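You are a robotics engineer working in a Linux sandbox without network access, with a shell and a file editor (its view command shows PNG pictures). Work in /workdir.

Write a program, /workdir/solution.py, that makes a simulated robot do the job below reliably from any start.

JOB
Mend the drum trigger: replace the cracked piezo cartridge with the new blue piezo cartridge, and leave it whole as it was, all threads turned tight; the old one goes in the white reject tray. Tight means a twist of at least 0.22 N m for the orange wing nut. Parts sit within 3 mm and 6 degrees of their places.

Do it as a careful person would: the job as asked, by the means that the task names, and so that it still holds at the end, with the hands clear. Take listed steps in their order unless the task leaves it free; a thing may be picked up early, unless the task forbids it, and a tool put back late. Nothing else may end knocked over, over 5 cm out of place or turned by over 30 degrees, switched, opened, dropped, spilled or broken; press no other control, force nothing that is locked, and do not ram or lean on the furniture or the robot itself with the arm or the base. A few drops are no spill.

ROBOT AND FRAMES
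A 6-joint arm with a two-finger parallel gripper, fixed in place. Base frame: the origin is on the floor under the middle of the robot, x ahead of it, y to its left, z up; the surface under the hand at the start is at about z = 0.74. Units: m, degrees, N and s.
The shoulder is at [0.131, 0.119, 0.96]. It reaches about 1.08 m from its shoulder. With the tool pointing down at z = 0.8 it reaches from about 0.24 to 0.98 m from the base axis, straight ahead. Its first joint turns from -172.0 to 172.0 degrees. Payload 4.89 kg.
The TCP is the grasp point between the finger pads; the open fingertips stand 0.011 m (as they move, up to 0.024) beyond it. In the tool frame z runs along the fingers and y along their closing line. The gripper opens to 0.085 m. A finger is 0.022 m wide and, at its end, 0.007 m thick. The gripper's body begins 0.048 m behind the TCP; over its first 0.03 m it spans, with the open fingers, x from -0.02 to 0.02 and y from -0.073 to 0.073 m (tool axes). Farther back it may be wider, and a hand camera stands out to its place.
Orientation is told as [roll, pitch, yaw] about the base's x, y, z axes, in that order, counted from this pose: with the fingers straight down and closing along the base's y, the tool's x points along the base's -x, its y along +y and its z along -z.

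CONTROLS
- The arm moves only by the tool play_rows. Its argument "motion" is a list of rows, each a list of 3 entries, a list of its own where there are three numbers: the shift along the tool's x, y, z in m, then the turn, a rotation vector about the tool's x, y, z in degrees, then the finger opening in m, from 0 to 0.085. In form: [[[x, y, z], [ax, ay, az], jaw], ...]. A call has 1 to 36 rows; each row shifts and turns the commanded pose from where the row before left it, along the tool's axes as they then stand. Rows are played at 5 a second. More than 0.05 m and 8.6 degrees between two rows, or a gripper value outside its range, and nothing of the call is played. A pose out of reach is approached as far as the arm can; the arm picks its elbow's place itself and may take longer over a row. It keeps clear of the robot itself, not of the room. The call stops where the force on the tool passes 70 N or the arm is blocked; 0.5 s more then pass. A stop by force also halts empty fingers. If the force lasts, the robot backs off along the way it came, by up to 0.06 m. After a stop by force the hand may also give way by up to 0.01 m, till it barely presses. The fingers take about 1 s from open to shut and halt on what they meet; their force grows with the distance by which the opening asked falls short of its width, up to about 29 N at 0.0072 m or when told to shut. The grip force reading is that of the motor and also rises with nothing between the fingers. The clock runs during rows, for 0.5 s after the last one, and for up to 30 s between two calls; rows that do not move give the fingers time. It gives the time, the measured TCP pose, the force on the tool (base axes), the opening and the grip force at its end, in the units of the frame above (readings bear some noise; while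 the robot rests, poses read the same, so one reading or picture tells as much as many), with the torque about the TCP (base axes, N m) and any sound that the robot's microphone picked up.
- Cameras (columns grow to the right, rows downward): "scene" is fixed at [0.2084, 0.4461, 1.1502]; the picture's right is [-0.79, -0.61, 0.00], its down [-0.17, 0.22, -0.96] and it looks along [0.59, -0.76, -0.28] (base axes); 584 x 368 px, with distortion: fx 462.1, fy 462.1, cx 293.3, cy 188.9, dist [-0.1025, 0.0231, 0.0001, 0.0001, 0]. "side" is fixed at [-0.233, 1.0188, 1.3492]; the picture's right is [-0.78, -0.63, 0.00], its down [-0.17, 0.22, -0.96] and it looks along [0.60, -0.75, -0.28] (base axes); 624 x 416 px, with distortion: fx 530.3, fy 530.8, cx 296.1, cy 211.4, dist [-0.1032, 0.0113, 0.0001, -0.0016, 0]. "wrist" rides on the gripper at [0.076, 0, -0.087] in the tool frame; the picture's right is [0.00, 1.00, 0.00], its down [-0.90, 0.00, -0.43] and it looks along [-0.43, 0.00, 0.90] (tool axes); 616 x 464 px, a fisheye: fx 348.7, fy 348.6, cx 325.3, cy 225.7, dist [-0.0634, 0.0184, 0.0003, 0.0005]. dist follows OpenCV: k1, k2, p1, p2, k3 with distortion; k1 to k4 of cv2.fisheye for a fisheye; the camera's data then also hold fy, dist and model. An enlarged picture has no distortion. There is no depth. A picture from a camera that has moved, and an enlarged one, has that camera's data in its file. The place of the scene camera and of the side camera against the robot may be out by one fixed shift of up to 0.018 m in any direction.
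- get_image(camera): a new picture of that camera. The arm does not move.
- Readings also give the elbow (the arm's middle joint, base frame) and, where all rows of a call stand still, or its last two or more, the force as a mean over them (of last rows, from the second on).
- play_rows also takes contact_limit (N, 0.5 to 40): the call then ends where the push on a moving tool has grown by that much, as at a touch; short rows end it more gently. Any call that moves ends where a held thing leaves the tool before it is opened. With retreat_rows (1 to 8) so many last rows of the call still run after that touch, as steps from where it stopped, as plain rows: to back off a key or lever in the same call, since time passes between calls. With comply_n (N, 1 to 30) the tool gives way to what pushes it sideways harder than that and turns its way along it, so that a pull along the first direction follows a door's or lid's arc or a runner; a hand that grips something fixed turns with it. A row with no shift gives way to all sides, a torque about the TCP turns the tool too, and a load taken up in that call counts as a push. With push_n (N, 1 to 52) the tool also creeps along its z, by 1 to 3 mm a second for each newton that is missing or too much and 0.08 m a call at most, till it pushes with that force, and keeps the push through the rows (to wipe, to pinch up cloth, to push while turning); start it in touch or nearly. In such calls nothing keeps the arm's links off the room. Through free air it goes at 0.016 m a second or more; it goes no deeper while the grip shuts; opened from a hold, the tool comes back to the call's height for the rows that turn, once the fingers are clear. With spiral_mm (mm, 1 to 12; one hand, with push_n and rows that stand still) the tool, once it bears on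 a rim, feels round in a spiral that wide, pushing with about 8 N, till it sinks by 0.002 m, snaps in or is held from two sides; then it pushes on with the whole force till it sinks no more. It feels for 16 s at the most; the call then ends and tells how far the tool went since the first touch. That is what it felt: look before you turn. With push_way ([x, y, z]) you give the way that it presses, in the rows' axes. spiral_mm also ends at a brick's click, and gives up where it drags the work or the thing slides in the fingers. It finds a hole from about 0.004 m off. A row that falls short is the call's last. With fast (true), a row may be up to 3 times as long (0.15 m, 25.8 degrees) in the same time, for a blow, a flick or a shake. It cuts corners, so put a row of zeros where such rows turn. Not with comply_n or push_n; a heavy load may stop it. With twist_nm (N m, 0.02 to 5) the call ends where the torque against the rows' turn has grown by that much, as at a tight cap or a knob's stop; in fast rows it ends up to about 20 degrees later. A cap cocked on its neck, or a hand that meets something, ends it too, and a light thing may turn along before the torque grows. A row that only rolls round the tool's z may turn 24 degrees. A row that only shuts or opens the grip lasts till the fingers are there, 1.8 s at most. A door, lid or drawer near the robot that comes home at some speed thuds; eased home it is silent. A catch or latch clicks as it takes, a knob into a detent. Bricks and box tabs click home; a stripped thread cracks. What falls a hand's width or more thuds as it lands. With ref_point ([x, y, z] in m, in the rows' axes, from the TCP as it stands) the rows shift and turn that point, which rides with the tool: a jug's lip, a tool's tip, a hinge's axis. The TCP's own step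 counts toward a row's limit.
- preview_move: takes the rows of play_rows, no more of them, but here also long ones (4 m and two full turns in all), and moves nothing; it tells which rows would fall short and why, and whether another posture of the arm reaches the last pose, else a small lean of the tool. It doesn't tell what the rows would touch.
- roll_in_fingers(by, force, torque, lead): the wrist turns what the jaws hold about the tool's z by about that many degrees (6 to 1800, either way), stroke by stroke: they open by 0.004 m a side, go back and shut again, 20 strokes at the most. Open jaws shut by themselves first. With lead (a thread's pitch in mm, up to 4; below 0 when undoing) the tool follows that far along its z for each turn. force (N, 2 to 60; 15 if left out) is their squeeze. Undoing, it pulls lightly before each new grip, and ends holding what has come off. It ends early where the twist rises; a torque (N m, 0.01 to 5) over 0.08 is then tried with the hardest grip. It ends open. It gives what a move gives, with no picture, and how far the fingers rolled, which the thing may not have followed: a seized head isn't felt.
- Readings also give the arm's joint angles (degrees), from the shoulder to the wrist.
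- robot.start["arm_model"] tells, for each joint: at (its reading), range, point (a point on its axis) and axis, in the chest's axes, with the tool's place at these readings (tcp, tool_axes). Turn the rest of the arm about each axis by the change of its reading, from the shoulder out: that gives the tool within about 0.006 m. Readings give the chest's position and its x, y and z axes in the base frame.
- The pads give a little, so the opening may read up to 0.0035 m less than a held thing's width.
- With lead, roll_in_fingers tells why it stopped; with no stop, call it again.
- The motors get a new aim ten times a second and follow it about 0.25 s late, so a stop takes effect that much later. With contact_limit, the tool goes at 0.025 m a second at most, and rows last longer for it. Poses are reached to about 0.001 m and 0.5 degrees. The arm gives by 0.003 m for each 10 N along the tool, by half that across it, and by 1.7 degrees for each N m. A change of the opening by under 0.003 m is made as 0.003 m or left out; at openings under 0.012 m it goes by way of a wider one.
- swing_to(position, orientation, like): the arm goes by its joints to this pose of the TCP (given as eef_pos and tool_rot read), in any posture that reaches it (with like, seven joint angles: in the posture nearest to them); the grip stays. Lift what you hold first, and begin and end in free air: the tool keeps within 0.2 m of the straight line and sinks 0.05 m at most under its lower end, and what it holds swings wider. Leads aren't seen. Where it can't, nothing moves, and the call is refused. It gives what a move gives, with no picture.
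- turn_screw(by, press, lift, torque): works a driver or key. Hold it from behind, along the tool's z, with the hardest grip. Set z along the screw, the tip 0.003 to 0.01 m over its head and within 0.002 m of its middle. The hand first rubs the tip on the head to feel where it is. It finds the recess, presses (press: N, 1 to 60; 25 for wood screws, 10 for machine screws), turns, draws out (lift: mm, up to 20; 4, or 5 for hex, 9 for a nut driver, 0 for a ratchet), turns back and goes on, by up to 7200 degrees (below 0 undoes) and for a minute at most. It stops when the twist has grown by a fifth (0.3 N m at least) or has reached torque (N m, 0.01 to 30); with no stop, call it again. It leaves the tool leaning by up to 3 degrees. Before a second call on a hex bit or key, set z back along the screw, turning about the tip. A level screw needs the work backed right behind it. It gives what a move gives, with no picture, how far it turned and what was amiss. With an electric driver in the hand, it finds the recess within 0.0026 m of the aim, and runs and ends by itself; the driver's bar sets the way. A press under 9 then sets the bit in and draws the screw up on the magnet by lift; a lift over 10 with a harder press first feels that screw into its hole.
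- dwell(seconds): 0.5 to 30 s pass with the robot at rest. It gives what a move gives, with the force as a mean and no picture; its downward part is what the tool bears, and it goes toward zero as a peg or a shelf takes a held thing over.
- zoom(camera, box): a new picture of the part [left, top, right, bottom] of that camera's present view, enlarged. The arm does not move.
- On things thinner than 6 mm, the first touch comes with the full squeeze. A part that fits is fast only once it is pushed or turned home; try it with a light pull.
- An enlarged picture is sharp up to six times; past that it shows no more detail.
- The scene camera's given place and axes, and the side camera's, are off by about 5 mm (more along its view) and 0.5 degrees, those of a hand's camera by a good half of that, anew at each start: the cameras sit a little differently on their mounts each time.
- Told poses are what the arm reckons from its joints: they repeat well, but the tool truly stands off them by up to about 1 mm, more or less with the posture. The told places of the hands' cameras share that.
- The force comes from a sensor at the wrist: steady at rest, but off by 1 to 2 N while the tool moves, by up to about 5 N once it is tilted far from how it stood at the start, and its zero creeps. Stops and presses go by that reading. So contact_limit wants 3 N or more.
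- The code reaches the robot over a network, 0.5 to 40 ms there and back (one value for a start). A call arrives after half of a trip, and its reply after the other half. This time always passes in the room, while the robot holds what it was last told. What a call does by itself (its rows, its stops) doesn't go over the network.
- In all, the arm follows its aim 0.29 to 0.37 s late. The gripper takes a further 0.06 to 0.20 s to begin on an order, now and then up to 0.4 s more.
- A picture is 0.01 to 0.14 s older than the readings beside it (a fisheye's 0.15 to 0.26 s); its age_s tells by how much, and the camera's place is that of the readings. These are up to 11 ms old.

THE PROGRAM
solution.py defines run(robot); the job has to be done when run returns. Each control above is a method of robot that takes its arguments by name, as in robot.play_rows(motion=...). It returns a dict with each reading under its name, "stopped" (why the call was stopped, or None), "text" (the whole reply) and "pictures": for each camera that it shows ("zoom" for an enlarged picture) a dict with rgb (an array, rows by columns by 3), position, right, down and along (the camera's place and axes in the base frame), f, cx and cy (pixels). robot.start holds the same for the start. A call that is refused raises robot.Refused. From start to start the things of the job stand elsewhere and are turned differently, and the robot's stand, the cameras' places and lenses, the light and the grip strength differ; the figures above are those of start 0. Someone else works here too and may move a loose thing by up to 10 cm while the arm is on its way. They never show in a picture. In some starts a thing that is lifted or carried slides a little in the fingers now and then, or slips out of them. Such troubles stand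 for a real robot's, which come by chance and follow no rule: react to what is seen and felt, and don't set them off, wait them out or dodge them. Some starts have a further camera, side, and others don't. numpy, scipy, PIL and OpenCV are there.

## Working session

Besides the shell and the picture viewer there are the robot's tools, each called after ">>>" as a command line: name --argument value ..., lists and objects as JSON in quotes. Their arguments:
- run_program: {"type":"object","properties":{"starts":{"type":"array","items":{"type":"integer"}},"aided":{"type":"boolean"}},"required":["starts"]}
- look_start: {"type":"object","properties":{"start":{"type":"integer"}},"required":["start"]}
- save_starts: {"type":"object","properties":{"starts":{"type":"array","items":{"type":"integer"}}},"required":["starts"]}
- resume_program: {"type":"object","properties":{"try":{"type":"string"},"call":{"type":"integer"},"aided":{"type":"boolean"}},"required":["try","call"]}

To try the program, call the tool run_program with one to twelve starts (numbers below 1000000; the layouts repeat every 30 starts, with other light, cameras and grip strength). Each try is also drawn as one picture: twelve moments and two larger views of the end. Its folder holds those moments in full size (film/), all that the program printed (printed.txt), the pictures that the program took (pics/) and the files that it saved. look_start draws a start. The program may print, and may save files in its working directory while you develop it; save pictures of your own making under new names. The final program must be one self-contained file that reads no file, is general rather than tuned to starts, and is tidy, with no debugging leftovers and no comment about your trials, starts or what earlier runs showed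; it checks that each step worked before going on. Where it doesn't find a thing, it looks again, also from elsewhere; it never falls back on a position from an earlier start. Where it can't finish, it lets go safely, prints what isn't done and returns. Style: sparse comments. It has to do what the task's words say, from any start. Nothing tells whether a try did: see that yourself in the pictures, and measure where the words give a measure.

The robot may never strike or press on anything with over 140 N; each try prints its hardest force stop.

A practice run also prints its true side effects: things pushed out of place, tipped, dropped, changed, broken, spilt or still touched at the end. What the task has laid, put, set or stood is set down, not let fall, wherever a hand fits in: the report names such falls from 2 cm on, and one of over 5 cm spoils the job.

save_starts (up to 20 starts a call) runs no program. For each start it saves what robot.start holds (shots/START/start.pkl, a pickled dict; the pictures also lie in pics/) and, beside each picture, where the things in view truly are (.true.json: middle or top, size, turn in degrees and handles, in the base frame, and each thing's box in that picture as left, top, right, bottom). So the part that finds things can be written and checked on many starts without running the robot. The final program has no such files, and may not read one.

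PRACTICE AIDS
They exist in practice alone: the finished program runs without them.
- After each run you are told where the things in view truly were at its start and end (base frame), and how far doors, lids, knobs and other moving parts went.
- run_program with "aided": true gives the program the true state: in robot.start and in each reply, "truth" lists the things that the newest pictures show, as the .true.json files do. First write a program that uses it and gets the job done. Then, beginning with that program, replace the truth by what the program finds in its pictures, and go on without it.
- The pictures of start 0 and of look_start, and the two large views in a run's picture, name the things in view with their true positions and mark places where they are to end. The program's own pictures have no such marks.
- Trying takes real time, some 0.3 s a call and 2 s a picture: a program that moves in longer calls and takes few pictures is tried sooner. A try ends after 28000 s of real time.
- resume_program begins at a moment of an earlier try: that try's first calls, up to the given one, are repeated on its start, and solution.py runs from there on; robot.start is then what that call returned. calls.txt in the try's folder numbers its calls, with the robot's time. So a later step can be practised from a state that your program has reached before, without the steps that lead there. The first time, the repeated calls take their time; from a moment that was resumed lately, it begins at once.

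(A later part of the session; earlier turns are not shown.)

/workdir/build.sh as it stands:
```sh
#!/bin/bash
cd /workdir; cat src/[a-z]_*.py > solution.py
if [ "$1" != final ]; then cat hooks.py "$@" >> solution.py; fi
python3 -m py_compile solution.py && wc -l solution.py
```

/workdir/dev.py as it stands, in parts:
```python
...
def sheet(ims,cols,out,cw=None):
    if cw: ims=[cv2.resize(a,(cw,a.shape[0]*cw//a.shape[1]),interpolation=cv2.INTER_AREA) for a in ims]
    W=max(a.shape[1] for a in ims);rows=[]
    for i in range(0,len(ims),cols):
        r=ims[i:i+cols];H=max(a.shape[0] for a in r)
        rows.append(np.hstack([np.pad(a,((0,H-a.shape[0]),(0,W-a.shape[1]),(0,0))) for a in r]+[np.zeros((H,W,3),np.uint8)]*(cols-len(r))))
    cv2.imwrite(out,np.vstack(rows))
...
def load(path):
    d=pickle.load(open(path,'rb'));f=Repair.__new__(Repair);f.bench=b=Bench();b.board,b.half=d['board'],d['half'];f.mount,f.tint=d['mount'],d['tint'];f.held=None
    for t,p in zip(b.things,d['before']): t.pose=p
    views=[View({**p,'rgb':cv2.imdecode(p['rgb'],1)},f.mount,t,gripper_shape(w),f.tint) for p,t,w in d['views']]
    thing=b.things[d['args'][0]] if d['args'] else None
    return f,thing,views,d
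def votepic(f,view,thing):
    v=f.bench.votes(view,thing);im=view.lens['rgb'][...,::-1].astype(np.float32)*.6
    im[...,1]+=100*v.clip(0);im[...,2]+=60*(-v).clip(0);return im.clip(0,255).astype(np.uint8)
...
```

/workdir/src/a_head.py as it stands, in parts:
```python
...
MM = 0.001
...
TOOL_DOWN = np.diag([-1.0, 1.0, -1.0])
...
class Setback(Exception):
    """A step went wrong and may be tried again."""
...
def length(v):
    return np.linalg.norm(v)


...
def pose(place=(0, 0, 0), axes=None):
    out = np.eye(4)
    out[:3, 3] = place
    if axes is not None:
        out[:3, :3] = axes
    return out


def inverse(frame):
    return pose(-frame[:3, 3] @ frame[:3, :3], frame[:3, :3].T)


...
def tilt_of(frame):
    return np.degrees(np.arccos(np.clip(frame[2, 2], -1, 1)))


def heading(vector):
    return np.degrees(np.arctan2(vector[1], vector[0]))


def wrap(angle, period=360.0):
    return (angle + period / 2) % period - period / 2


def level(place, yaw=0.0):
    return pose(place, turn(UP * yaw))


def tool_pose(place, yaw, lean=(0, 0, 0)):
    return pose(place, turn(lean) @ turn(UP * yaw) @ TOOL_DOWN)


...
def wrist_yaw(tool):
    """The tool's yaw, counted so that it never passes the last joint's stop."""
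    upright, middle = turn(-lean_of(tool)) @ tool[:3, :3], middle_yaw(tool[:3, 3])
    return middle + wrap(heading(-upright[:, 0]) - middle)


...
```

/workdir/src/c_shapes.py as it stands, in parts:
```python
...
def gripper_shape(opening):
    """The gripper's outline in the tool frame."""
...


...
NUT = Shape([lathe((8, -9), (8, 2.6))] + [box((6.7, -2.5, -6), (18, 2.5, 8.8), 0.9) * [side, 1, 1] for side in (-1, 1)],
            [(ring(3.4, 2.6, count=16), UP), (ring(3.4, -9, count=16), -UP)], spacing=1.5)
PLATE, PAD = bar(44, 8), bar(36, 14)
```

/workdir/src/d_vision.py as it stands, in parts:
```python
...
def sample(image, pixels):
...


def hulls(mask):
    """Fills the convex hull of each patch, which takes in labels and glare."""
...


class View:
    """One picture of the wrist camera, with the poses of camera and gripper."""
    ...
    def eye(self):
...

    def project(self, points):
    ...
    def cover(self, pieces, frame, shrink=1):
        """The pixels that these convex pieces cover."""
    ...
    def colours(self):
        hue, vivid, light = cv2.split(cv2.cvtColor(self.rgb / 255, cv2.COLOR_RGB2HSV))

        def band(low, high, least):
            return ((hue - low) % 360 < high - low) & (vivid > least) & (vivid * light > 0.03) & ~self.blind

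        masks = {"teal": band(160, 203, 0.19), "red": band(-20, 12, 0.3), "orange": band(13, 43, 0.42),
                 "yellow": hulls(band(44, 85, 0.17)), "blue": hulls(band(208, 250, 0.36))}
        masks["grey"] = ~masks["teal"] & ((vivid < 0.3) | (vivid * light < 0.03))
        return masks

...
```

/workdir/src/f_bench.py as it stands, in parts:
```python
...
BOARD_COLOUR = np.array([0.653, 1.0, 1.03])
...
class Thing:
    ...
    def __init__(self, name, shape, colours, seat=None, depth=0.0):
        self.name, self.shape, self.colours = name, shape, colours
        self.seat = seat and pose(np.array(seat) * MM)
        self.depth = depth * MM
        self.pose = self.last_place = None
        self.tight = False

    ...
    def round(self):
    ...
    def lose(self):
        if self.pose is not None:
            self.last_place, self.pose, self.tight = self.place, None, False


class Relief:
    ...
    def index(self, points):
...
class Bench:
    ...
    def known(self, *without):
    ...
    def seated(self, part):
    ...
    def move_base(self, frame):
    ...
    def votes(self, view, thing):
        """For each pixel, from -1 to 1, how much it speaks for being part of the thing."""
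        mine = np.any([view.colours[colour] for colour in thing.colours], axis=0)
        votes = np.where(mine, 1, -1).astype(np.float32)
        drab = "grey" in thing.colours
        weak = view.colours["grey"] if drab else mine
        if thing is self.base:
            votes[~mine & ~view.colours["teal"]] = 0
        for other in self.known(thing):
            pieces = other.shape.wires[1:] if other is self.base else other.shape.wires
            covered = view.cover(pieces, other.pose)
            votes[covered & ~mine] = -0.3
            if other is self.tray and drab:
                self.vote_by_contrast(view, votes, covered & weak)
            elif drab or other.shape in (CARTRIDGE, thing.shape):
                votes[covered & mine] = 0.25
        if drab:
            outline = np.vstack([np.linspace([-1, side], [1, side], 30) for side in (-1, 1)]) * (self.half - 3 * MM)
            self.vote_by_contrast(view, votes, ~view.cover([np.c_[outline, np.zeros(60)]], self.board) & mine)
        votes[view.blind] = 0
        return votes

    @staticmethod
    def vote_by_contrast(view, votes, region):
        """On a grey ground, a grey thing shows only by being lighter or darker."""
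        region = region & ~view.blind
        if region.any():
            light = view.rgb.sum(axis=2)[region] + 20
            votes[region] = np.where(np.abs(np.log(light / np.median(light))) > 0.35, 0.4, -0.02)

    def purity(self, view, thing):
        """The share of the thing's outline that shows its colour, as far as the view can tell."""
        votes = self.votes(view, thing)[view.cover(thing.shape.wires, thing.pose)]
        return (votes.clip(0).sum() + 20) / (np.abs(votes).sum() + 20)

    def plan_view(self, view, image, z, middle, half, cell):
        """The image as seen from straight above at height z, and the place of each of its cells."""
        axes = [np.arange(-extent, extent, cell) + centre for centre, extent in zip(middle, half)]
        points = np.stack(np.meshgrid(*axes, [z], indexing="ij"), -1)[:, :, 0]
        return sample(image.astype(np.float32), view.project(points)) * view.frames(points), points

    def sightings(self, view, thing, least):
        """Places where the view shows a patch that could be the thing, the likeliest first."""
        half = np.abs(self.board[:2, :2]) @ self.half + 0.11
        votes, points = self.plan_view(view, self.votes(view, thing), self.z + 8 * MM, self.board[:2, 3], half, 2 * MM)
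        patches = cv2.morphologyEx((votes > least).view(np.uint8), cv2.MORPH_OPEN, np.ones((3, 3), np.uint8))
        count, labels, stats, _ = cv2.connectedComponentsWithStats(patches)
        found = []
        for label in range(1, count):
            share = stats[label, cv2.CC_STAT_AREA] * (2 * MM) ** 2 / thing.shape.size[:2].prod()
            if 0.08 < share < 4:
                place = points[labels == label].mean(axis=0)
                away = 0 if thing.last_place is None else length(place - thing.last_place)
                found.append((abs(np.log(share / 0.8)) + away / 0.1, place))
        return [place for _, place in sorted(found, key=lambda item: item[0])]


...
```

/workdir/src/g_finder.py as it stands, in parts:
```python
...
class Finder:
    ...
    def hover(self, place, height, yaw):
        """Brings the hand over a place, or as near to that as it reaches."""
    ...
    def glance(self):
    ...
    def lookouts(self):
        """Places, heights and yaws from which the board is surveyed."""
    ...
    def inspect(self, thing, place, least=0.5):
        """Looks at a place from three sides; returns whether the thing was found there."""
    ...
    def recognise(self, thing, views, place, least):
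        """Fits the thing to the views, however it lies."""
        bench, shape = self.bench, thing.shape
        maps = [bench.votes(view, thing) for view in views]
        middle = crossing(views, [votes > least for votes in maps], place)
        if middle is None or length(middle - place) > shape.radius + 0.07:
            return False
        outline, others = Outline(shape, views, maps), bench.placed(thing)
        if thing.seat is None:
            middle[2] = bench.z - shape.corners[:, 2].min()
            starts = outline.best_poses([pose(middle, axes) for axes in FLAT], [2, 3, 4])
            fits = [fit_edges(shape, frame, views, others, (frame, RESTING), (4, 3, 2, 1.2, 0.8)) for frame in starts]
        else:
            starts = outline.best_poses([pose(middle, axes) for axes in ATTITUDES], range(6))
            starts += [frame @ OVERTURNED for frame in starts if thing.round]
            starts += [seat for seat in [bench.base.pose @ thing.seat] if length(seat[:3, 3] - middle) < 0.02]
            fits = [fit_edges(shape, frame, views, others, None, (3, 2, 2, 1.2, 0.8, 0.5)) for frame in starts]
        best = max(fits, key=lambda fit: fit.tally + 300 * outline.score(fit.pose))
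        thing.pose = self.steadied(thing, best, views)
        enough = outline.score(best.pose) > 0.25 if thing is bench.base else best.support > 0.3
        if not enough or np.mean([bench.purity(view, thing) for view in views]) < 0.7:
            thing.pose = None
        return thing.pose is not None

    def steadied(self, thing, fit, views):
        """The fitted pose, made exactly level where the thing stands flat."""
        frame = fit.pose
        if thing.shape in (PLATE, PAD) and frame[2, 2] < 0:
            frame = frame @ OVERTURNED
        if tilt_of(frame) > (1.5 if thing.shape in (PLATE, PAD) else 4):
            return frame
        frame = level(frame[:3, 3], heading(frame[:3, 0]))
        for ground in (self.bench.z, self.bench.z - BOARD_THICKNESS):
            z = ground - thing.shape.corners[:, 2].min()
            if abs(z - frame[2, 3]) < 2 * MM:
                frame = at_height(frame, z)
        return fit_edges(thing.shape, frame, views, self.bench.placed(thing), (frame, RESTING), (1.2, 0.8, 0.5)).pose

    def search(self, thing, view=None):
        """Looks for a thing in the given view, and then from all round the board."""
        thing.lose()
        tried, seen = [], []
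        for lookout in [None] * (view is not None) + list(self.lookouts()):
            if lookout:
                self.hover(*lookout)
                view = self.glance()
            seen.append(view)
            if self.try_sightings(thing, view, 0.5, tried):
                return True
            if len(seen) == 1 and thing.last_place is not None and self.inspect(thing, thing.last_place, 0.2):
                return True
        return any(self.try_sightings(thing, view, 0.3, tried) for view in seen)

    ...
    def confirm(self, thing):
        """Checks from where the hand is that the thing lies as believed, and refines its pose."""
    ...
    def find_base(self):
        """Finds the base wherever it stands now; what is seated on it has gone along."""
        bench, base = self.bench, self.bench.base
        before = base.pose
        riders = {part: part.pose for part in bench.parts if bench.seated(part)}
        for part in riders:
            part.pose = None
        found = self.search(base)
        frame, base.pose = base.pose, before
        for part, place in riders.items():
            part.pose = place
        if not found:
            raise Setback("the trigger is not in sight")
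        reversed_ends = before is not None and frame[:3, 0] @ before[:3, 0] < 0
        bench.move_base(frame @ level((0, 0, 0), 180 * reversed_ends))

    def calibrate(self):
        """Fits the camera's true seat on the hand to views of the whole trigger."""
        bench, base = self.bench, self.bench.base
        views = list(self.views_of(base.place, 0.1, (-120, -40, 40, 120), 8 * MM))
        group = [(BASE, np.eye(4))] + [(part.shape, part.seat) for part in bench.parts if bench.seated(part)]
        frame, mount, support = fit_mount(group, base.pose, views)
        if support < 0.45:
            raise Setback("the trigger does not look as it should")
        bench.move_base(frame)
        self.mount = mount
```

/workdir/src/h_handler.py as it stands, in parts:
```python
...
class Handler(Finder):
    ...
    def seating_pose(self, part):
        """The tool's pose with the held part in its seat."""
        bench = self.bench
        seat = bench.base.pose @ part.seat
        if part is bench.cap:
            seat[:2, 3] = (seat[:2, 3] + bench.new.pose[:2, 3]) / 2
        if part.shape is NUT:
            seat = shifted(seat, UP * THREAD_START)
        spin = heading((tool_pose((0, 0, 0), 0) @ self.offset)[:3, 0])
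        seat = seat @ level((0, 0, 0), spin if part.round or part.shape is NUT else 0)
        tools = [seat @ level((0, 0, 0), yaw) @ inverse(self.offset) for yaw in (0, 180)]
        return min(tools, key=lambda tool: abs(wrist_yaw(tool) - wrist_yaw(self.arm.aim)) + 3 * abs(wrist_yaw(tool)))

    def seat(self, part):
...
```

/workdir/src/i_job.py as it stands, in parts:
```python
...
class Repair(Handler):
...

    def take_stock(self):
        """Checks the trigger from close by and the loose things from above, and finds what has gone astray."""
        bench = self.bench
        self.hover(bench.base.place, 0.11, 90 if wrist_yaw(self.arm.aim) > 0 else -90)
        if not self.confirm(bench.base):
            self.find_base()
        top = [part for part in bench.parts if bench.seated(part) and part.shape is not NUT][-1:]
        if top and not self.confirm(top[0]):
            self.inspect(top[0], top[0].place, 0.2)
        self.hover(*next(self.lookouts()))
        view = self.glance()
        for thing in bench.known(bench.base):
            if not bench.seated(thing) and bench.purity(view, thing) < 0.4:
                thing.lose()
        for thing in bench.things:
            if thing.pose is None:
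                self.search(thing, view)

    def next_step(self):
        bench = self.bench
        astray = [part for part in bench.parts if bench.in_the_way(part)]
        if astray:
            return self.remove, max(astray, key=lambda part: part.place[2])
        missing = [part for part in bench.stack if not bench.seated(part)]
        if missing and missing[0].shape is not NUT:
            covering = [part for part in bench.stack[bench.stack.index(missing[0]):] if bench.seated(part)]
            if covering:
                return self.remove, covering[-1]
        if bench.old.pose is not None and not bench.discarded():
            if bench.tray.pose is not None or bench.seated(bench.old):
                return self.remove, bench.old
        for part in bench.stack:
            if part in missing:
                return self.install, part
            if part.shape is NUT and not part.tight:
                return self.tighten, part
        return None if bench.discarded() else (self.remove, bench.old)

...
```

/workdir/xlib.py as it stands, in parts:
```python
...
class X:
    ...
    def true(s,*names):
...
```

```bash
cd /workdir && python3 - <<'E'
import re
def sub(f,a,b,n=1):
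    s=open(f).read(); assert s.count(a)>=1,(f,a); open(f,'w').write(s.replace(a,b))
sub('src/d_vision.py','"orange": band(13, 43, 0.42),\n                 "yellow": hulls(band(44, 85, 0.17))','"orange": band(12, 34, 0.42),\n                 "yellow": hulls(band(33, 85, 0.25))')
sub('src/f_bench.py','''        if thing is self.base:
            votes[~mine & ~view.colours["teal"]] = 0
        for other in''','''        for other in''')
sub('src/f_bench.py','''        if drab:
            outline''','''        if thing is self.base:
            votes[~mine & ~view.colours["teal"]] = 0
        if drab:
            outline''')
sub('src/f_bench.py','''    def plan_view(''','''    @staticmethod
    def vacated(view, thing):
        """Whether the bare board shows where the thing is believed to lie."""
        inside = view.cover(thing.shape.wires, thing.pose) & ~view.blind
        return (view.colours["teal"] & inside).sum() > 0.6 * inside.sum() + 20

    def plan_view(''')
sub('src/f_bench.py','self.pose = self.last_place = None','self.pose = self.last_pose = None')
sub('src/f_bench.py','self.last_place, self.pose, self.tight = self.place, None, False','self.last_pose, self.pose, self.tight = self.pose, None, False')
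sub('src/f_bench.py','away = 0 if thing.last_place is None else length(place - thing.last_place)','away = 0 if thing.last_pose is None else length(place - thing.last_pose[:3, 3])')
sub('src/g_finder.py','thing.last_place is not None and self.inspect(thing, thing.last_place, 0.2)','thing.last_pose is not None and self.inspect(thing, thing.last_pose[:3, 3], 0.2)')
sub('src/g_finder.py','best.support > 0.3','best.support > 0.45')
sub('src/g_finder.py','''        if tilt_of(frame) > (1.5''','''        if thing.last_pose is not None and frame[:3, 0] @ thing.last_pose[:3, 0] < 0:
            frame = frame @ level((0, 0, 0), 180)
        if tilt_of(frame) > (1.5''')
sub('src/g_finder.py','''        reversed_ends = before is not None and frame[:3, 0] @ before[:3, 0] < 0
        bench.move_base(frame @ level((0, 0, 0), 180 * reversed_ends))''','''        bench.move_base(frame)''')
s=open('src/i_job.py').read()
a=s.index('    def take_stock');b=s.index('    def next_step')
s=s[:a]+'''    def take_stock(self):
        """Checks the loose things from above, finds what has gone astray, and checks the trigger from close by."""
        bench = self.bench
        self.hover(*next(self.lookouts()))
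        view = self.glance()
        if bench.vacated(view, bench.base):
            self.find_base()
        for thing in bench.known(bench.base):
            if not bench.seated(thing) and bench.vacated(view, thing):
                thing.lose()
        for thing in bench.things:
            if thing.pose is None:
                self.search(thing, view)
        self.hover(bench.base.place, 0.11, 90 if wrist_yaw(self.arm.aim) > 0 else -90)
        if not self.confirm(bench.base):
            self.find_base()
        for top in [part for part in bench.parts if bench.seated(part) and part.shape is not NUT][-1:]:
            if not self.confirm(top) and not self.inspect(top, top.place, 0.2):
                raise Setback(f"the {top.name} is not where it was")

'''+s[b:]
open('src/i_job.py','w').write(s)
sub('src/h_handler.py','''        spin = heading((tool_pose((0, 0, 0), 0) @ self.offset)[:3, 0])
        seat = seat @ level((0, 0, 0), spin if part.round or part.shape is NUT else 0)
        tools = [seat @ level((0, 0, 0), yaw) @ inverse(self.offset) for yaw in (0, 180)]
        return min(tools, key=lambda tool: abs(wrist_yaw(tool) - wrist_yaw(self.arm.aim)) + 3 * abs(wrist_yaw(tool)))
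''','''        if part.shape not in (PLATE, PAD):
            yaw = heading(seat[:3, 0])
            yaw += wrap(wrist_yaw(self.arm.aim) - yaw + 90, 180) * 0 + 180 * round((wrist_yaw(self.arm.aim) - yaw) / 180)
            seat = level(seat[:3, 3], yaw + heading((tool_pose((0, 0, 0), 0) @ self.offset)[:3, 0]))
        return seat @ inverse(self.offset)
''')
sub('src/h_handler.py','''            yaw = heading(seat[:3, 0])
            yaw += wrap(wrist_yaw(self.arm.aim) - yaw + 90, 180) * 0 + 180 * round((wrist_yaw(self.arm.aim) - yaw) / 180)
''','''            yaw = heading(seat[:3, 0]) % 180 - 180 * (wrist_yaw(self.arm.aim) < 0)
''')
E
cat > /tmp/b.py <<'E'
exec(open('/workdir/dev.py').read())
import json
ims=[]
for s in range(20):
    st=pickle.load(open(f'shots/{s}/start.pkl','rb'));p=st['pictures']['wrist']
    tr=json.load(open(glob.glob(f'shots/{s}/pics/*wrist.true.json')[0]))
    if s==0: print(str(tr)[:600])
    break
E
python3 /tmp/b.py; ./build.sh
```

```text
{'time_s': 0.0, 'things': [{'name': 'blue piezo cartridge', 'centre': [0.605, -0.114, 0.757], 'size': [0.034, 0.034, 0.017], 'yaw': 25.0, 'tilt': 0, 'foot_top_z': [0.749, 0.766], 'box': [354, 120, 381, 147]}, {'name': 'yellow cushion cap', 'centre': [0.765, -0.09, 0.784], 'size': [0.044, 0.044, 0.018], 'yaw': -90.0, 'tilt': 0, 'foot_top_z': [0.775, 0.793], 'box': [367, 235, 394, 243]}, {'name': 'strike plate', 'centre': [0.765, -0.09, 0.798], 'size': [0.18, 0.044, 0.008], 'yaw': -90.0, 'tilt': 0, 'foot_top_z': [0.794, 0.802], 'box': [316, 242, 448, 247]}, {'name': 'black rubber pad', 'centre':
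1598 solution.py
```

```bash
cd /workdir && cat > /tmp/b.py <<'E'
exec(open('/workdir/dev.py').read())
import json
ims=[]
for s in range(20):
    st=pickle.load(open(f'shots/{s}/start.pkl','rb'));p=st['pictures']['wrist']
    tr={t['name']:t for t in json.load(open(glob.glob(f'shots/{s}/pics/*wrist.true.json')[0]))['things']}
    if 'blue piezo cartridge' not in tr: print(s,'not in view');continue
    t=tr['blue piezo cartridge']
    tool=pose(st['eef_pos'],Rotation.from_euler('xyz',st['tool_rot'],degrees=True).as_matrix()@TOOL_DOWN)
    v=View(p,np.eye(4),tool,gripper_shape(.085));b=Bench()
    T=np.array(tr['strike plate']['centre']);b.board=level([T[0]-.03,T[1],.749],0);b.half=np.array([.15,.35])
    teal,pts=b.plan_view(v,v.colours['teal'],b.z,b.board[:2,3],b.half,3*MM)
    sh=sample(v.rgb,v.project(pts[teal>.5][None,::9]))[0];sh=sh[sh.max(axis=1)<=max(245,np.percentile(sh.max(axis=1),10))]
    tint=np.median(sh/sh[:,1:2],axis=0)/BOARD_COLOUR
    v=View(p,np.eye(4),tool,gripper_shape(.085),tint)
    S=b.sightings(v,b.new,.5);print(s,[int(length((q-t['centre'])[:2])*1e3) for q in S])
    l,tp,r,bt=t['box'];cx,cy=(l+r)//2,(tp+bt)//2
    crop=lambda a:cv2.resize(np.pad(a,((30,30),(30,30),(0,0)))[cy:cy+60,cx:cx+60],(150,150),interpolation=cv2.INTER_NEAREST)
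    ims+=[np.vstack([crop(p['rgb'][...,::-1]),crop(votepic(type('F',(),{'bench':b}),v,b.new))])]
sheet(ims,10,'v/m.png')
E
python3 /tmp/b.py
```

```text
0 []
1 []
2 [9]
3 [15]
4 [9]
5 [205]
6 [5]
7 [14]
8 [23]
9 [13]
10 [7]
11 [8]
12 [5]
13 []
14 [9]
15 [3]
16 [18]
17 [6]
18 [19]
19 [15]
```

View /workdir/v/m.png

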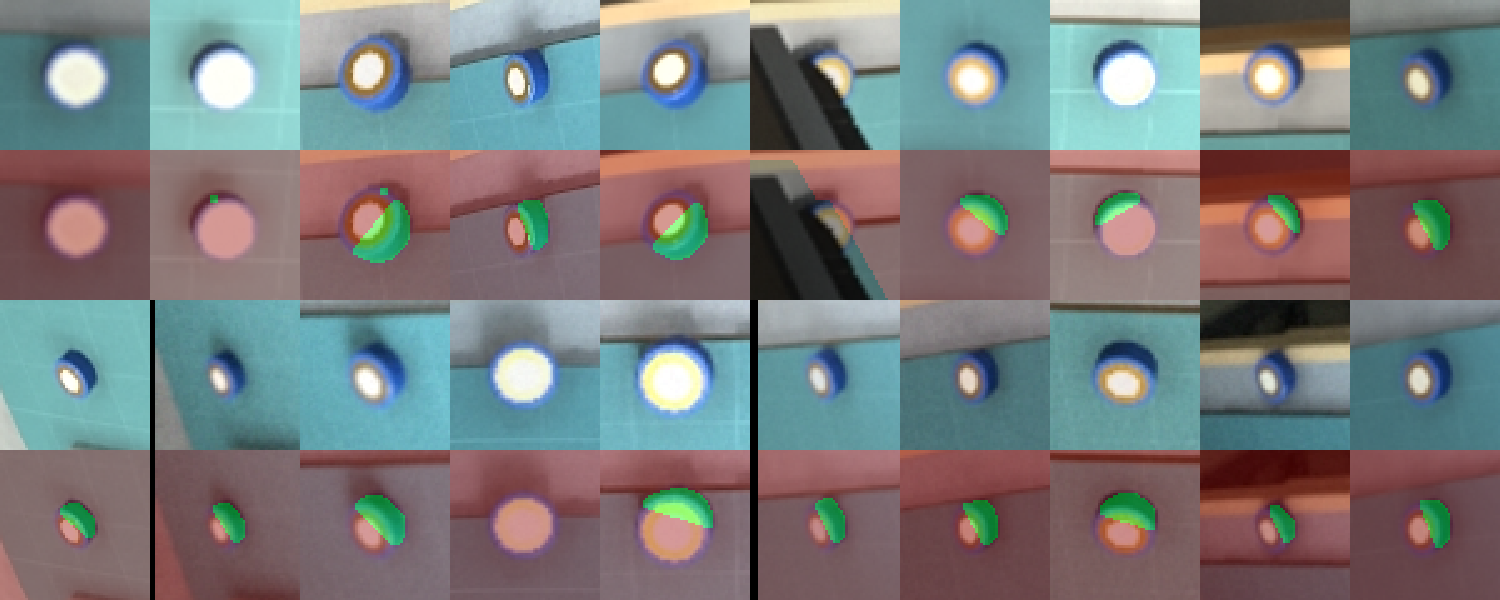

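>>> run_program --starts '[0,1,2,3,4,8]'

```text
start 0: the program ran to its end; ended at 944 s after 597 calls; force stops 0; side effects: none; picture: runs/014_start0/film.png
truly, at the start (base frame, m): blue piezo cartridge middle [0.605, -0.114, 0.757], turned 25.0 degrees; yellow cushion cap middle [0.765, -0.09, 0.784], turned -90.0 degrees; strike plate middle [0.765, -0.09, 0.798], turned -90.0 degrees; black rubber pad middle [0.765, -0.09, 0.809], turned -90.0 degrees; orange wing nut middle [0.765, -0.018, 0.825], turned -90.0 degrees; orange wing nut middle [0.766, -0.162, 0.825], turned -90.0 degrees; cracked piezo cartridge middle [0.765, -0.09, 0.771], turned -90.0 degrees; scrap top [0.795, -0.315, 0.753], turned -90.0 degrees; trigger base middle [0.765, -0.09, 0.791], turned -90.0 degrees; repair board middle [0.735, -0.09, 0.744], turned -90.0 degrees; white reject tray middle [0.795, -0.315, 0.76], turned -90.0 degrees
truly, at the end (base frame, m): blue piezo cartridge middle [0.765, -0.089, 0.771], turned 25.0 degrees; yellow cushion cap middle [0.765, -0.09, 0.784], turned -86.0 degrees; strike plate middle [0.695, 0.129, 0.753], turned -90.0 degrees; black rubber pad middle [0.676, -0.082, 0.756], turned -90.0 degrees; orange wing nut middle [0.765, 0.058, 0.758], turned -96.0 degrees; orange wing nut middle [0.703, -0.231, 0.758], turned -89.0 degrees; cracked piezo cartridge middle [0.795, -0.314, 0.761], turned -90.0 degrees; scrap top [0.795, -0.314, 0.753], turned -90.0 degrees; repair board middle [0.735, -0.089, 0.744], turned -90.0 degrees; trigger base middle [0.765, -0.089, 0.791], turned -90.0 degrees; nine-volt battery middle [0.748, 0.18, 0.548], turned -93.0 degrees; teal jack coupler middle [0.748, 0.24, 0.542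], turned -84.0 degrees; purple buffer amplifier middle [0.748, 0.3, 0.543], turned -92.0 degrees; field kit board middle [0.84, 0.27, 0.519], turned -90.0 degrees; yellow contact microphone middle [0.748, 0.36, 0.537], turned -89.0 degrees; putty tin middle [0.82, 0.36, 0.538], turned -97.0 degrees
truly, parts that move: brown carton back bottom flap turns from 90 (shut) to 0 (open) degrees: 0 at the start, 0 to 0 on the way, 0 at the end
Setback in install strike plate - the trigger is not where it was
Setback in install strike plate - the trigger is not where it was
Setback in install strike plate - the trigger is not where it was
Setback in install strike plate - the trigger is not where it was
Setback in install strike plate - the trigger is not where it was
Setback in install strike plate - the trigger is not where it was
Setback in install strike plate - the trigger is not where it was
Setback in install strike plate - the trigger is not where it was
Setback in install strike plate - the trigger is not where it was
Not done: the strike plate is not in its seat; the rubber pad is not in its seat; the first wing nut is not in its seat; the second wing nut is not in its seat

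start 1: the program ran to its end; ended at 1042 s after 649 calls; force stops 0; side effects: none; picture: runs/014_start1/film.png
truly, at the start (base frame, m): blue piezo cartridge middle [0.503, -0.277, 0.757], turned -51.0 degrees; yellow cushion cap middle [0.615, -0.04, 0.784], turned -90.0 degrees; strike plate middle [0.615, -0.04, 0.798], turned -90.0 degrees; black rubber pad middle [0.615, -0.04, 0.809], turned -90.0 degrees; orange wing nut middle [0.615, 0.032, 0.825], turned -90.0 degrees; orange wing nut middle [0.616, -0.112, 0.825], turned -90.0 degrees; cracked piezo cartridge middle [0.615, -0.04, 0.771], turned -90.0 degrees; scrap top [0.645, -0.265, 0.753], turned -90.0 degrees; white reject tray middle [0.645, -0.265, 0.76], turned -90.0 degrees
truly, at the end (base frame, m): blue piezo cartridge middle [0.615, -0.04, 0.771], turned -47.0 degrees; yellow cushion cap middle [0.616, -0.04, 0.784], turned -87.0 degrees; strike plate middle [0.549, 0.166, 0.753], turned -90.0 degrees; black rubber pad middle [0.524, -0.039, 0.756], turned -90.0 degrees; orange wing nut middle [0.615, 0.111, 0.758], turned -90.0 degrees; orange wing nut middle [0.564, -0.19, 0.758], turned -91.0 degrees; cracked piezo cartridge middle [0.645, -0.265, 0.761], turned -90.0 degrees; scrap top [0.646, -0.264, 0.753], turned -90.0 degrees; trigger base middle [0.615, -0.039, 0.791], turned -90.0 degrees; repair board middle [0.585, -0.039, 0.744], turned -90.0 degrees; field kit board middle [0.69, 0.32, 0.519], turned -90.0 degrees; white reject tray middle [0.646, -0.264, 0.76], turned -90.0 degrees; trigger leaflet middle [0.952, -0.026, 0.873], turned -98.0 degrees; orange kit case middle [0.778, 0.32, 0.534], turned -89.0 degrees; putty tin middle [0.67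, 0.41, 0.538], turned -97.0 degrees
truly, parts that move: brown carton left bottom flap turns from 90 (shut) to 0 (open) degrees: 0 at the start, 0 to 0 on the way, 0 at the end; brown carton back bottom flap turns from 90 (shut) to 0 (open) degrees: 0 at the start, 0 to 0 on the way, 0 at the end
Setback in install strike plate - it slipped out of the fingers
Setback in install strike plate - the trigger is not where it was
Setback in install strike plate - the trigger is not where it was
Setback in install strike plate - the trigger is not where it was
Setback in install strike plate - the trigger is not where it was
Setback in install strike plate - it slipped out of the fingers
Setback in install strike plate - the trigger is not where it was
Setback in install strike plate - the trigger is not where it was
Setback in install strike plate - it slipped out of the fingers
Not done: the strike plate is not in its seat; the rubber pad is not in its seat; the first wing nut is not in its seat; the second wing nut is not in its seat

start 2: the program ran to its end; ended at 985 s after 607 calls; force stops 0; side effects: none; picture: runs/014_start2/film.png
truly, at the start (base frame, m): blue piezo cartridge middle [0.579, -0.188, 0.755], turned 54.0 degrees; yellow cushion cap middle [0.765, 0.01, 0.784], turned -90.0 degrees; strike plate middle [0.765, 0.01, 0.798], turned -90.0 degrees; black rubber pad middle [0.765, 0.01, 0.809], turned -90.0 degrees; orange wing nut middle [0.765, 0.082, 0.825], turned -90.0 degrees; orange wing nut middle [0.765, -0.062, 0.825], turned -90.0 degrees; cracked piezo cartridge middle [0.765, 0.01, 0.771], turned -90.0 degrees; scrap top [0.795, -0.215, 0.753], turned -90.0 degrees; repair board middle [0.735, 0.01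, 0.744], turned -90.0 degrees; trigger base middle [0.765, 0.01, 0.791], turned -90.0 degrees; white reject tray middle [0.795, -0.215, 0.76], turned -90.0 degrees
truly, at the end (base frame, m): blue piezo cartridge middle [0.765, 0.011, 0.771], turned -38.0 degrees; yellow cushion cap middle [0.765, 0.01, 0.784], turned -85.0 degrees; strike plate middle [0.694, 0.229, 0.753], turned -90.0 degrees; black rubber pad middle [0.675, 0.009, 0.756], turned -90.0 degrees; orange wing nut middle [0.764, 0.159, 0.758], turned -89.0 degrees; orange wing nut middle [0.704, -0.131, 0.758], turned -88.0 degrees; cracked piezo cartridge middle [0.795, -0.216, 0.761], turned -90.0 degrees; scrap top [0.795, -0.215, 0.753], turned -90.0 degrees; repair board middle [0.735, 0.01, 0.744], turned -90.0 degrees; trigger base middle [0.765, 0.01, 0.791], turned -90.0 degrees; field kit board middle [0.84, 0.37, 0.519], turned -90.0 degrees; blue cloth middle [0.821, -0.021, 0.523], its own corners [[0.752, 0.16, 0.516], [0.914, 0.103, 0.516], [0.849, -0.189, 0.516], [0.711, -0.137, 0.518]], 49% lying open; trigger leaflet middle [1.067, -0.004, 0.873], turned -96.0 degrees
truly, parts that move: brown carton left bottom flap turns from 90 (shut) to 0 (open) degrees: 0 at the start, 0 to 0 on the way, 0 at the end; brown carton left wall turns from 90 (shut) to 0 (open) degrees: 2 at the start, 2 to 2 on the way, 2 at the end; brown carton back bottom flap turns from 90 (shut) to 0 (open) degrees: 0 at the start, 0 to 0 on the way, 0 at the end
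Setback in install strike plate - the trigger is not where it was
Setback in install strike plate - the trigger is not where it was
Setback in install strike plate - the trigger is not where it was
Setback in install strike plate - the trigger is not where it was
Setback in install strike plate - the trigger is not where it was
Setback in install strike plate - the trigger is not where it was
Setback in install strike plate - the trigger is not where it was
Setback in install strike plate - the trigger is not where it was
Setback in install strike plate - the trigger is not where it was
Not done: the strike plate is not in its seat; the rubber pad is not in its seat; the first wing nut is not in its seat; the second wing nut is not in its seat

start 3: the program ran to its end; ended at 1898 s after 1137 calls; force stops 0; side effects: none; picture: runs/014_start3/film.png
truly, at the start (base frame, m): blue piezo cartridge middle [0.551, -0.206, 0.757], turned 124.0 degrees; yellow cushion cap middle [0.715, -0.09, 0.784], turned -90.0 degrees; strike plate middle [0.715, -0.09, 0.798], turned -90.0 degrees; black rubber pad middle [0.715, -0.09, 0.809], turned -90.0 degrees; orange wing nut middle [0.715, -0.018, 0.825], turned -90.0 degrees; orange wing nut middle [0.715, -0.162, 0.825], turned -90.0 degrees; cracked piezo cartridge middle [0.715, -0.09, 0.771], turned -90.0 degrees; scrap top [0.745, -0.315, 0.753], turned -90.0 degrees
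truly, at the end (base frame, m): blue piezo cartridge middle [0.714, -0.091, 0.771], turned 143.0 degrees; yellow cushion cap middle [0.714, -0.091, 0.784], turned -88.0 degrees; strike plate middle [0.634, 0.128, 0.753], turned -89.0 degrees; black rubber pad middle [0.616, -0.092, 0.756], turned -89.0 degrees; orange wing nut middle [0.714, 0.058, 0.758], turned -89.0 degrees; orange wing nut middle [0.655, -0.232, 0.758], turned -90.0 degrees; cracked piezo cartridge middle [0.745, -0.315, 0.761], turned -90.0 degrees; scrap top [0.745, -0.315, 0.753], turned -90.0 degrees; repair board middle [0.685, -0.09, 0.744], turned -90.0 degrees; trigger base middle [0.714, -0.09, 0.791], turned -89.0 degrees; field kit board middle [0.79, 0.27, 0.519], turned -90.0 degrees; orange kit case middle [0.878, 0.27, 0.534], turned -89.0 degrees; blue cloth middle [0.771, -0.121, 0.523], its own corners [[0.702, 0.06, 0.516], [0.864, 0.003, 0.516], [0.799, -0.289, 0.516], [0.661, -0.237, 0.518]], 49% lying open; trigger leaflet middle [1.031, -0.068, 0.873], turned -79.0 degrees
truly, parts that move: brown carton back bottom flap turns from 90 (shut) to 0 (open) degrees: 0 at the start, 0 to 0 on the way, 0 at the end
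Setback in install strike plate - the trigger is not where it was
Setback in install strike plate - it slipped out of the fingers
Setback in install strike plate - the fingers met something on their way down
Setback in install strike plate - it is not in sight
Setback in install strike plate - it is not in sight
Setback in install strike plate - it is not in sight
Setback in install strike plate - it is not in sight
Setback in install strike plate - it is not in sight
Setback in install strike plate - the trigger is not where it was
Not done: the strike plate is not in its seat; the rubber pad is not in its seat; the first wing nut is not in its seat; the second wing nut is not in its seat

start 4: the program ran to its end; ended at 1342 s after 849 calls; force stops 0; side effects: none; picture: runs/014_start4/film.png
truly, at the start (base frame, m): blue piezo cartridge middle [0.578, -0.035, 0.755], turned -137.0 degrees; yellow cushion cap middle [0.765, 0.06, 0.784], turned -90.0 degrees; strike plate middle [0.765, 0.06, 0.798], turned -90.0 degrees; black rubber pad middle [0.765, 0.06, 0.809], turned -90.0 degrees; orange wing nut middle [0.764, 0.132, 0.825], turned -90.0 degrees; orange wing nut middle [0.765, -0.012, 0.825], turned -90.0 degrees; cracked piezo cartridge middle [0.765, 0.06, 0.771], turned -90.0 degrees; scrap top [0.673, -0.184, 0.753], turned -18.0 degrees; trigger base middle [0.765, 0.06, 0.791], turned -90.0 degrees; repair board middle [0.735, 0.06, 0.744], turned -90.0 degrees
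truly, at the end (base frame, m): blue piezo cartridge middle [0.766, 0.061, 0.771], turned -51.0 degrees; yellow cushion cap middle [0.765, 0.06, 0.784], turned -87.0 degrees; strike plate middle [0.694, 0.28, 0.753], turned -90.0 degrees; black rubber pad middle [0.674, 0.061, 0.756], turned -90.0 degrees; orange wing nut middle [0.763, 0.21, 0.758], turned -89.0 degrees; orange wing nut middle [0.764, -0.089, 0.758], turned -77.0 degrees; cracked piezo cartridge middle [0.673, -0.184, 0.761], turned -108.0 degrees; repair board middle [0.735, 0.061, 0.744], turned -90.0 degrees; trigger base middle [0.765, 0.061, 0.791], turned -90.0 degrees; nine-volt battery middle [0.748, 0.33, 0.548], turned -93.0 degrees; red contact microphone middle [0.82, 0.39, 0.537], turned -98.0 degrees; purple buffer amplifier middle [0.748, 0.45, 0.543], turned -92.0 degrees; white contact microphone middle [0.82, 0.45, 0.537], turned -93.0 degrees; field kit board middle [0.84, 0.42, 0.519], turned -90.0 degrees; yellow contact microphone middle [0.748, 0.51, 0.537], turned -89.0 degrees; putty tin middle [0.82, 0.51, 0.538], turned -97.0 degrees
truly, parts that move: brown carton back bottom flap turns from 90 (shut) to 0 (open) degrees: 0 at the start, 0 to 0 on the way, 0 at the end
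Setback in install strike plate - the trigger is not where it was
Setback in install strike plate - it slipped out of the fingers
Setback in install strike plate - it is not in sight
Setback in remove strike plate - the strike plate is not where it was
Setback in install strike plate - it is not in sight
Setback in install strike plate - the trigger is not where it was
Setback in install strike plate - it slipped out of the fingers
Setback in install strike plate - the trigger is not where it was
Setback in install strike plate - the trigger is not where it was
Setback in install strike plate - the trigger is not where it was
Not done: the strike plate is not in its seat; the rubber pad is not in its seat; the first wing nut is not in its seat; the second wing nut is not in its seat

start 8: the program ran to its end; ended at 133 s after 82 calls; force stops 0; side effects: none; picture: runs/014_start8/film.png
truly, at the start (base frame, m): blue piezo cartridge middle [0.597, -0.177, 0.748], turned -123.0 degrees; yellow cushion cap middle [0.815, -0.09, 0.784], turned -90.0 degrees; strike plate middle [0.815, -0.09, 0.798], turned -90.0 degrees; black rubber pad middle [0.815, -0.09, 0.809], turned -90.0 degrees; orange wing nut middle [0.815, -0.018, 0.825], turned -90.0 degrees; orange wing nut middle [0.816, -0.162, 0.825], turned -90.0 degrees; cracked piezo cartridge middle [0.815, -0.09, 0.771], turned -90.0 degrees; scrap top [0.845, -0.315, 0.753], turned -90.0 degrees
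truly, at the end (base frame, m): blue piezo cartridge middle [0.597, -0.177, 0.748], turned -123.0 degrees; yellow cushion cap middle [0.815, -0.09, 0.784], turned -90.0 degrees; strike plate middle [0.815, -0.09, 0.798], turned -90.0 degrees; black rubber pad middle [0.815, -0.09, 0.809], turned -90.0 degrees; orange wing nut middle [0.815, -0.018, 0.825], turned -90.0 degrees; orange wing nut middle [0.816, -0.162, 0.825], turned -90.0 degrees; cracked piezo cartridge middle [0.815, -0.09, 0.771], turned -90.0 degrees; scrap top [0.845, -0.315, 0.753], turned -90.0 degrees; trigger base middle [0.815, -0.09, 0.791], turned -90.0 degrees; repair board middle [0.785, -0.09, 0.744], turned -90.0 degrees; white reject tray middle [0.845, -0.315, 0.76], turned -90.0 degrees; trigger leaflet middle [1.15, -0.062, 0.873], turned -80.0 degrees
Setback in get_bearings - the trigger does not look as it should
Setback in get_bearings - the trigger does not look as it should
Setback in get_bearings - the trigger does not look as it should
Not done: the new cartridge is not in its seat; the first wing nut is not tight; the second wing nut is not tight; the cracked cartridge is not in the tray
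```

```bash
cd /workdir; grep -n -A14 "remove cracked" runs/014_start0/log.txt | cut -c1-190 | head -14;  grep -A62 "install new" runs/014_start0/log.txt | cut -c1-190; cut -c1-170 runs/014_start8/log.txt | head -12; grep -h "calibrate" runs/014_start*/log.txt | cut -c1-150
```

```text
78:  480| 419  remove cracked
79-  480| 419   close_on cracked grasp(yaw90 lean0 w34.0 o54 sq1)
80-  488| 423    > confirm cracked = True #37 sup 0.97 0.94 [764.8 -88.9 771.2] t0.1 y90.3
81-  492| 425    > confirm cracked = True #38 sup 0.96 0.91 [764.8 -88.4 771.2] t0.1 y90.3
82-  499| 430    > confirm cracked = True #39 sup 0.98 0.92 [765.3 -88.5 771.2] t0.1 y90.3
83-  499| 430   > take cracked =  offset [0.5 -0.3 19.9] t179.8 y-179.9
84-  506| 437   > confirm tray = True #40 sup 0.82 0.95 [795.3 -314.0 759.6] t0.0 y89.8
85-  506| 437   set_down [794.8 -314.1 781.1] t180.0 y-90.2
86-  509| 439      stop {'contact_limit': 4} stopped in row 6: the force on the tool  at [ 794.7 -312.8  781.1] 89.9 goal [ 794.8 -314.1  776.1] F [0.0, -0.2, 1.0] Tz 0.0 w 0.034
87-  513| 442    > confirm cracked = True #41 sup 0.92 0.99 [794.9 -313.8 761.2] t0.3 y89.7
88-  513| 442  take_stock
89-  522| 448   > confirm base = True #42 sup 0.80 1.0 [765.0 -89.4 748.7] t0.1 y90.0
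90-  522| 448  install new
91-  522| 448   close_on new grasp(yaw90 lean0 w33.9 o54 sq1)
  522| 448  install new
  522| 448   close_on new grasp(yaw90 lean0 w33.9 o54 sq1)
  527| 451    > confirm new = True #43 sup 1.00 0.99 [605.1 -113.2 757.1] t0.0 y4.5
  531| 454    > confirm new = True #44 sup 1.00 0.99 [604.9 -112.5 757.1] t0.0 y5.0
  534| 457    > confirm new = True #45 sup 0.99 0.99 [605.0 -113.0 757.1] t0.0 y5.1
  534| 457   > take new =  offset [0.3 -0.4 21.0] t179.8 y-94.9
  534| 457   seat new
  539| 462    > confirm base = True #46 sup 0.84 1.0 [764.6 -89.1 748.7] t0.1 y90.0
  539| 463    > check_grip =  #47 sup 1.00 [764.8 -89.5 787.7] t0.0 y5.1 offset [0.3 -0.2 21.0] t179.8 y-94.9
  543| 467      stop {'contact_limit': 4} stopped in row 5: the force on the tool  at [764.3 -88.6 792.2] 90.2 goal [764.3 -88.5 789.2] F [0.0, -0.3, 1.2] Tz 0.01 w 0.034
  547| 471   > confirm new = True #48 sup 0.98 0.99 [764.6 -88.8 771.2] t0.0 y5.0
  547| 471  take_stock
  556| 477   > confirm base = True #49 sup 0.76 1.0 [765.0 -89.5 748.7] t0.1 y90.0
  556| 478   > confirm new = True #50 sup 1.00 1.0 [764.8 -89.1 771.2] t0.0 y4.8
  556| 478  install cap
  556| 478   close_on cap grasp(yaw90 lean0 w43.9 o64 sq1)
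  561| 482    > confirm cap = True #51 sup 1.00 1.0 [645.7 -262.7 757.6] t0.3 y86.1
  566| 485    > confirm cap = True #52 sup 1.00 1.0 [645.6 -262.4 757.7] t0.3 y85.0
  568| 487    > confirm cap = True #53 sup 0.68 1.0 [645.9 -262.3 757.7] t0.3 y85.3
  568| 487   > take cap =  offset [-0.1 -0.4 16.4] t179.7 y-176.6
  568| 487   seat cap
  574| 493    > confirm base = True #54 sup 0.80 1.0 [764.9 -89.4 748.7] t0.0 y90.0
  574| 494    > check_grip =  #55 sup 0.91 [764.4 -89.5 800.8] t0.2 y86.6 offset [-0.1 -0.3 16.1] t179.7 y-176.6
  577| 497      stop {'contact_limit': 4} stopped in row 5: the force on the tool  at [764.4 -89.6 799.8] 90.0 goal [764.6 -89.4 796.8] F [-0.1, 0.0, 1.2] Tz 0.02 w 0.044
  581| 500   > confirm cap = True #56 sup 1.00 1.0 [764.9 -89.9 783.7] t0.0 y86.0
  581| 500  take_stock
  590| 506   > confirm base = True #57 sup 0.83 1.0 [764.7 -89.5 748.7] t0.0 y90.0
  590| 507   > confirm cap = True #58 sup 1.00 1.0 [764.7 -90.1 783.7] t0.0 y85.6
  590| 507  install plate
  590| 507   close_on plate grasp(yaw90 lean0 w44.0 o64 sq1)
  595| 510    > confirm plate = True #59 sup 1.00 0.99 [693.6 128.7 752.8] t0.2 y90.4
  599| 512    > confirm plate = True #60 sup 0.94 0.99 [693.4 128.9 752.8] t0.2 y90.3
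  605| 517    > confirm plate = True #61 sup 0.96 0.99 [693.1 128.9 752.8] t0.2 y90.4
  605| 517   > take plate =  offset [0.0 0.0 19.2] t179.8 y179.9
  605| 517   seat plate
  612| 522    > confirm base = False #62 sup 0.00 [764.7 -89.5 748.7] t0.0 y90.0
  612| 522   !! seat Setback('the trigger is not where it was')
  612| 522  !! install Setback('the trigger is not where it was')
  612| 522  free_hand
  612| 522   set_down [694.6 128.6 772.0] t179.7 y-90.0
  618| 528      stop {'contact_limit': 4} stopped in row 6: the force on the tool  at [695.1 128.4 771.9] 89.8 goal [694.6 128.6 767. ] F [-0.2, 0.3, 0.8] Tz 0.02 w 0.044
  622| 531    > confirm plate = True #63 sup 1.00 1.0 [695.2 128.3 752.8] t0.2 y89.9
  622| 531  take_stock
  631| 537   > confirm base = True #64 sup 0.80 1.0 [765.0 -89.5 748.7] t0.0 y90.0
  631| 537   > confirm cap = True #65 sup 1.00 1.0 [765.0 -90.0 783.7] t0.0 y85.2
  631| 537  install plate
  631| 537   close_on plate grasp(yaw90 lean0 w44.0 o64 sq1)
  636| 540    > confirm plate = True #66 sup 1.00 0.99 [695.1 128.4 752.8] t0.1 y89.9
  640| 543    > confirm plate = True #67 sup 0.99 0.99 [695.4 128.6 752.8] t0.1 y89.9
  642| 546    > confirm plate = True #68 sup 0.98 0.99 [695.8 128.7 752.8] t0.1 y89.9
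  642| 546   > take plate =  offset [0.2 -0.5 19.2] t179.6 y-180.0
  642| 546   seat plate
  649| 552    > confirm base = False #69 sup 0.00 [765.0 -89.5 748.7] t0.0 y90.0
  649| 552   !! seat Setback('the trigger is not where it was')
  649| 552  !! install Setback('the trigger is not where it was')
  649| 552  free_hand
  649| 552   set_down [694.2 128.8 772.0] t179.6 y-90.0
  655| 557      stop {'contact_limit': 4} stopped in row 6: the force on the tool  at [694.2 129.3 771.9] 90.0 goal [694.2 128.8 767. ] F [-0.4, -0.6, 0.9] Tz 0.0 w 0.044
  660| 561    > confirm plate = True #70 sup 1.00 1.0 [694.8 128.8 752.8] t0.1 y89.9
  660| 561  take_stock
  669| 567   > confirm base = True #71 sup 0.85 1.0 [764.9 -89.5 748.7] t0.0 y90.0
  669| 568   > confirm cap = True #72 sup 1.00 1.0 [765.0 -90.4 783.7] t0.0 y85.2
  669| 568  install plate
    3|   4  > find_board =  [775.9 -92.0 749.0] t0.0 y89.7 [0.345 0.148] [1.   1.   0.95]
   11|  11     stop {'contact_limit': 3.5} stopped in row 14: the force on the tool at [717.9  76.9 772.7] 0.0 goal [717.7  76.7 742.9] F [0.0, -0.1, 0.5] Tz -0.02 w 0.0
   13|  12  > feel_board =  [775.9 -92.0 748.8] t0.0 y89.7 [0.345 0.148] [1.   1.   0.95]
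   13|  12  search base
   27|  25   > inspect base [782 -91 757] 0.50 = True #1 sup 0.11 0.89 0.99 0.95 [811.9 -90.6 748.8] t0.0 y90.0
   27|  25  > search base = True
   40|  36  !! calibrate Setback('the trigger does not look as it should')
   40|  36  free_hand
   48|  41  > find_board =  [775.0 -91.5 748.8] t0.0 y0.0 [0.148 0.345] [1.01 1.   0.95]
   56|  47     stop {'contact_limit': 3.5} stopped in row 14: the force on the tool at [718.7  78.5 772.6] -0.1 goal [718.5  78.5 742.7] F [-0.6, -0.3, 0.7] Tz 0.0 w 0.0
   58|  49  > feel_board =  [775.0 -91.5 748.7] t0.0 y0.0 [0.148 0.345] [1.01 1.   0.95]
   58|  49  search base
   40|  37  > calibrate =  #2 [765.1 -89.8 748.6] t0.1 y90.4 [-0.02 -0.14 -0.16  0.14 -0.89  3.96]
   43|  39  > calibrate =  #2 [615.2 -39.0 748.8] t0.1 y90.3 [ 0.02 -0.19 -0.11 -1.49  0.87 -6.8 ]
   40|  38  > calibrate =  #2 [765.3 10.0 749.1] t0.0 y90.4 [ 0.2   0.08  0.03 -1.07 -3.2   1.74]
   41|  37  > calibrate =  #2 [715.7 -90.7 748.5] t0.1 y90.3 [-0.    0.03 -0.   -0.07  2.25 -5.62]
   39|  38  > calibrate =  #2 [765.6 60.3 749.1] t0.1 y90.3 [-0.04  0.12  0.16 -2.03 -1.42 -2.82]
   40|  36  !! calibrate Setback('the trigger does not look as it should')
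   85|  74  !! calibrate Setback('the trigger does not look as it should')
  130| 109  !! calibrate Setback('the trigger does not look as it should')
```

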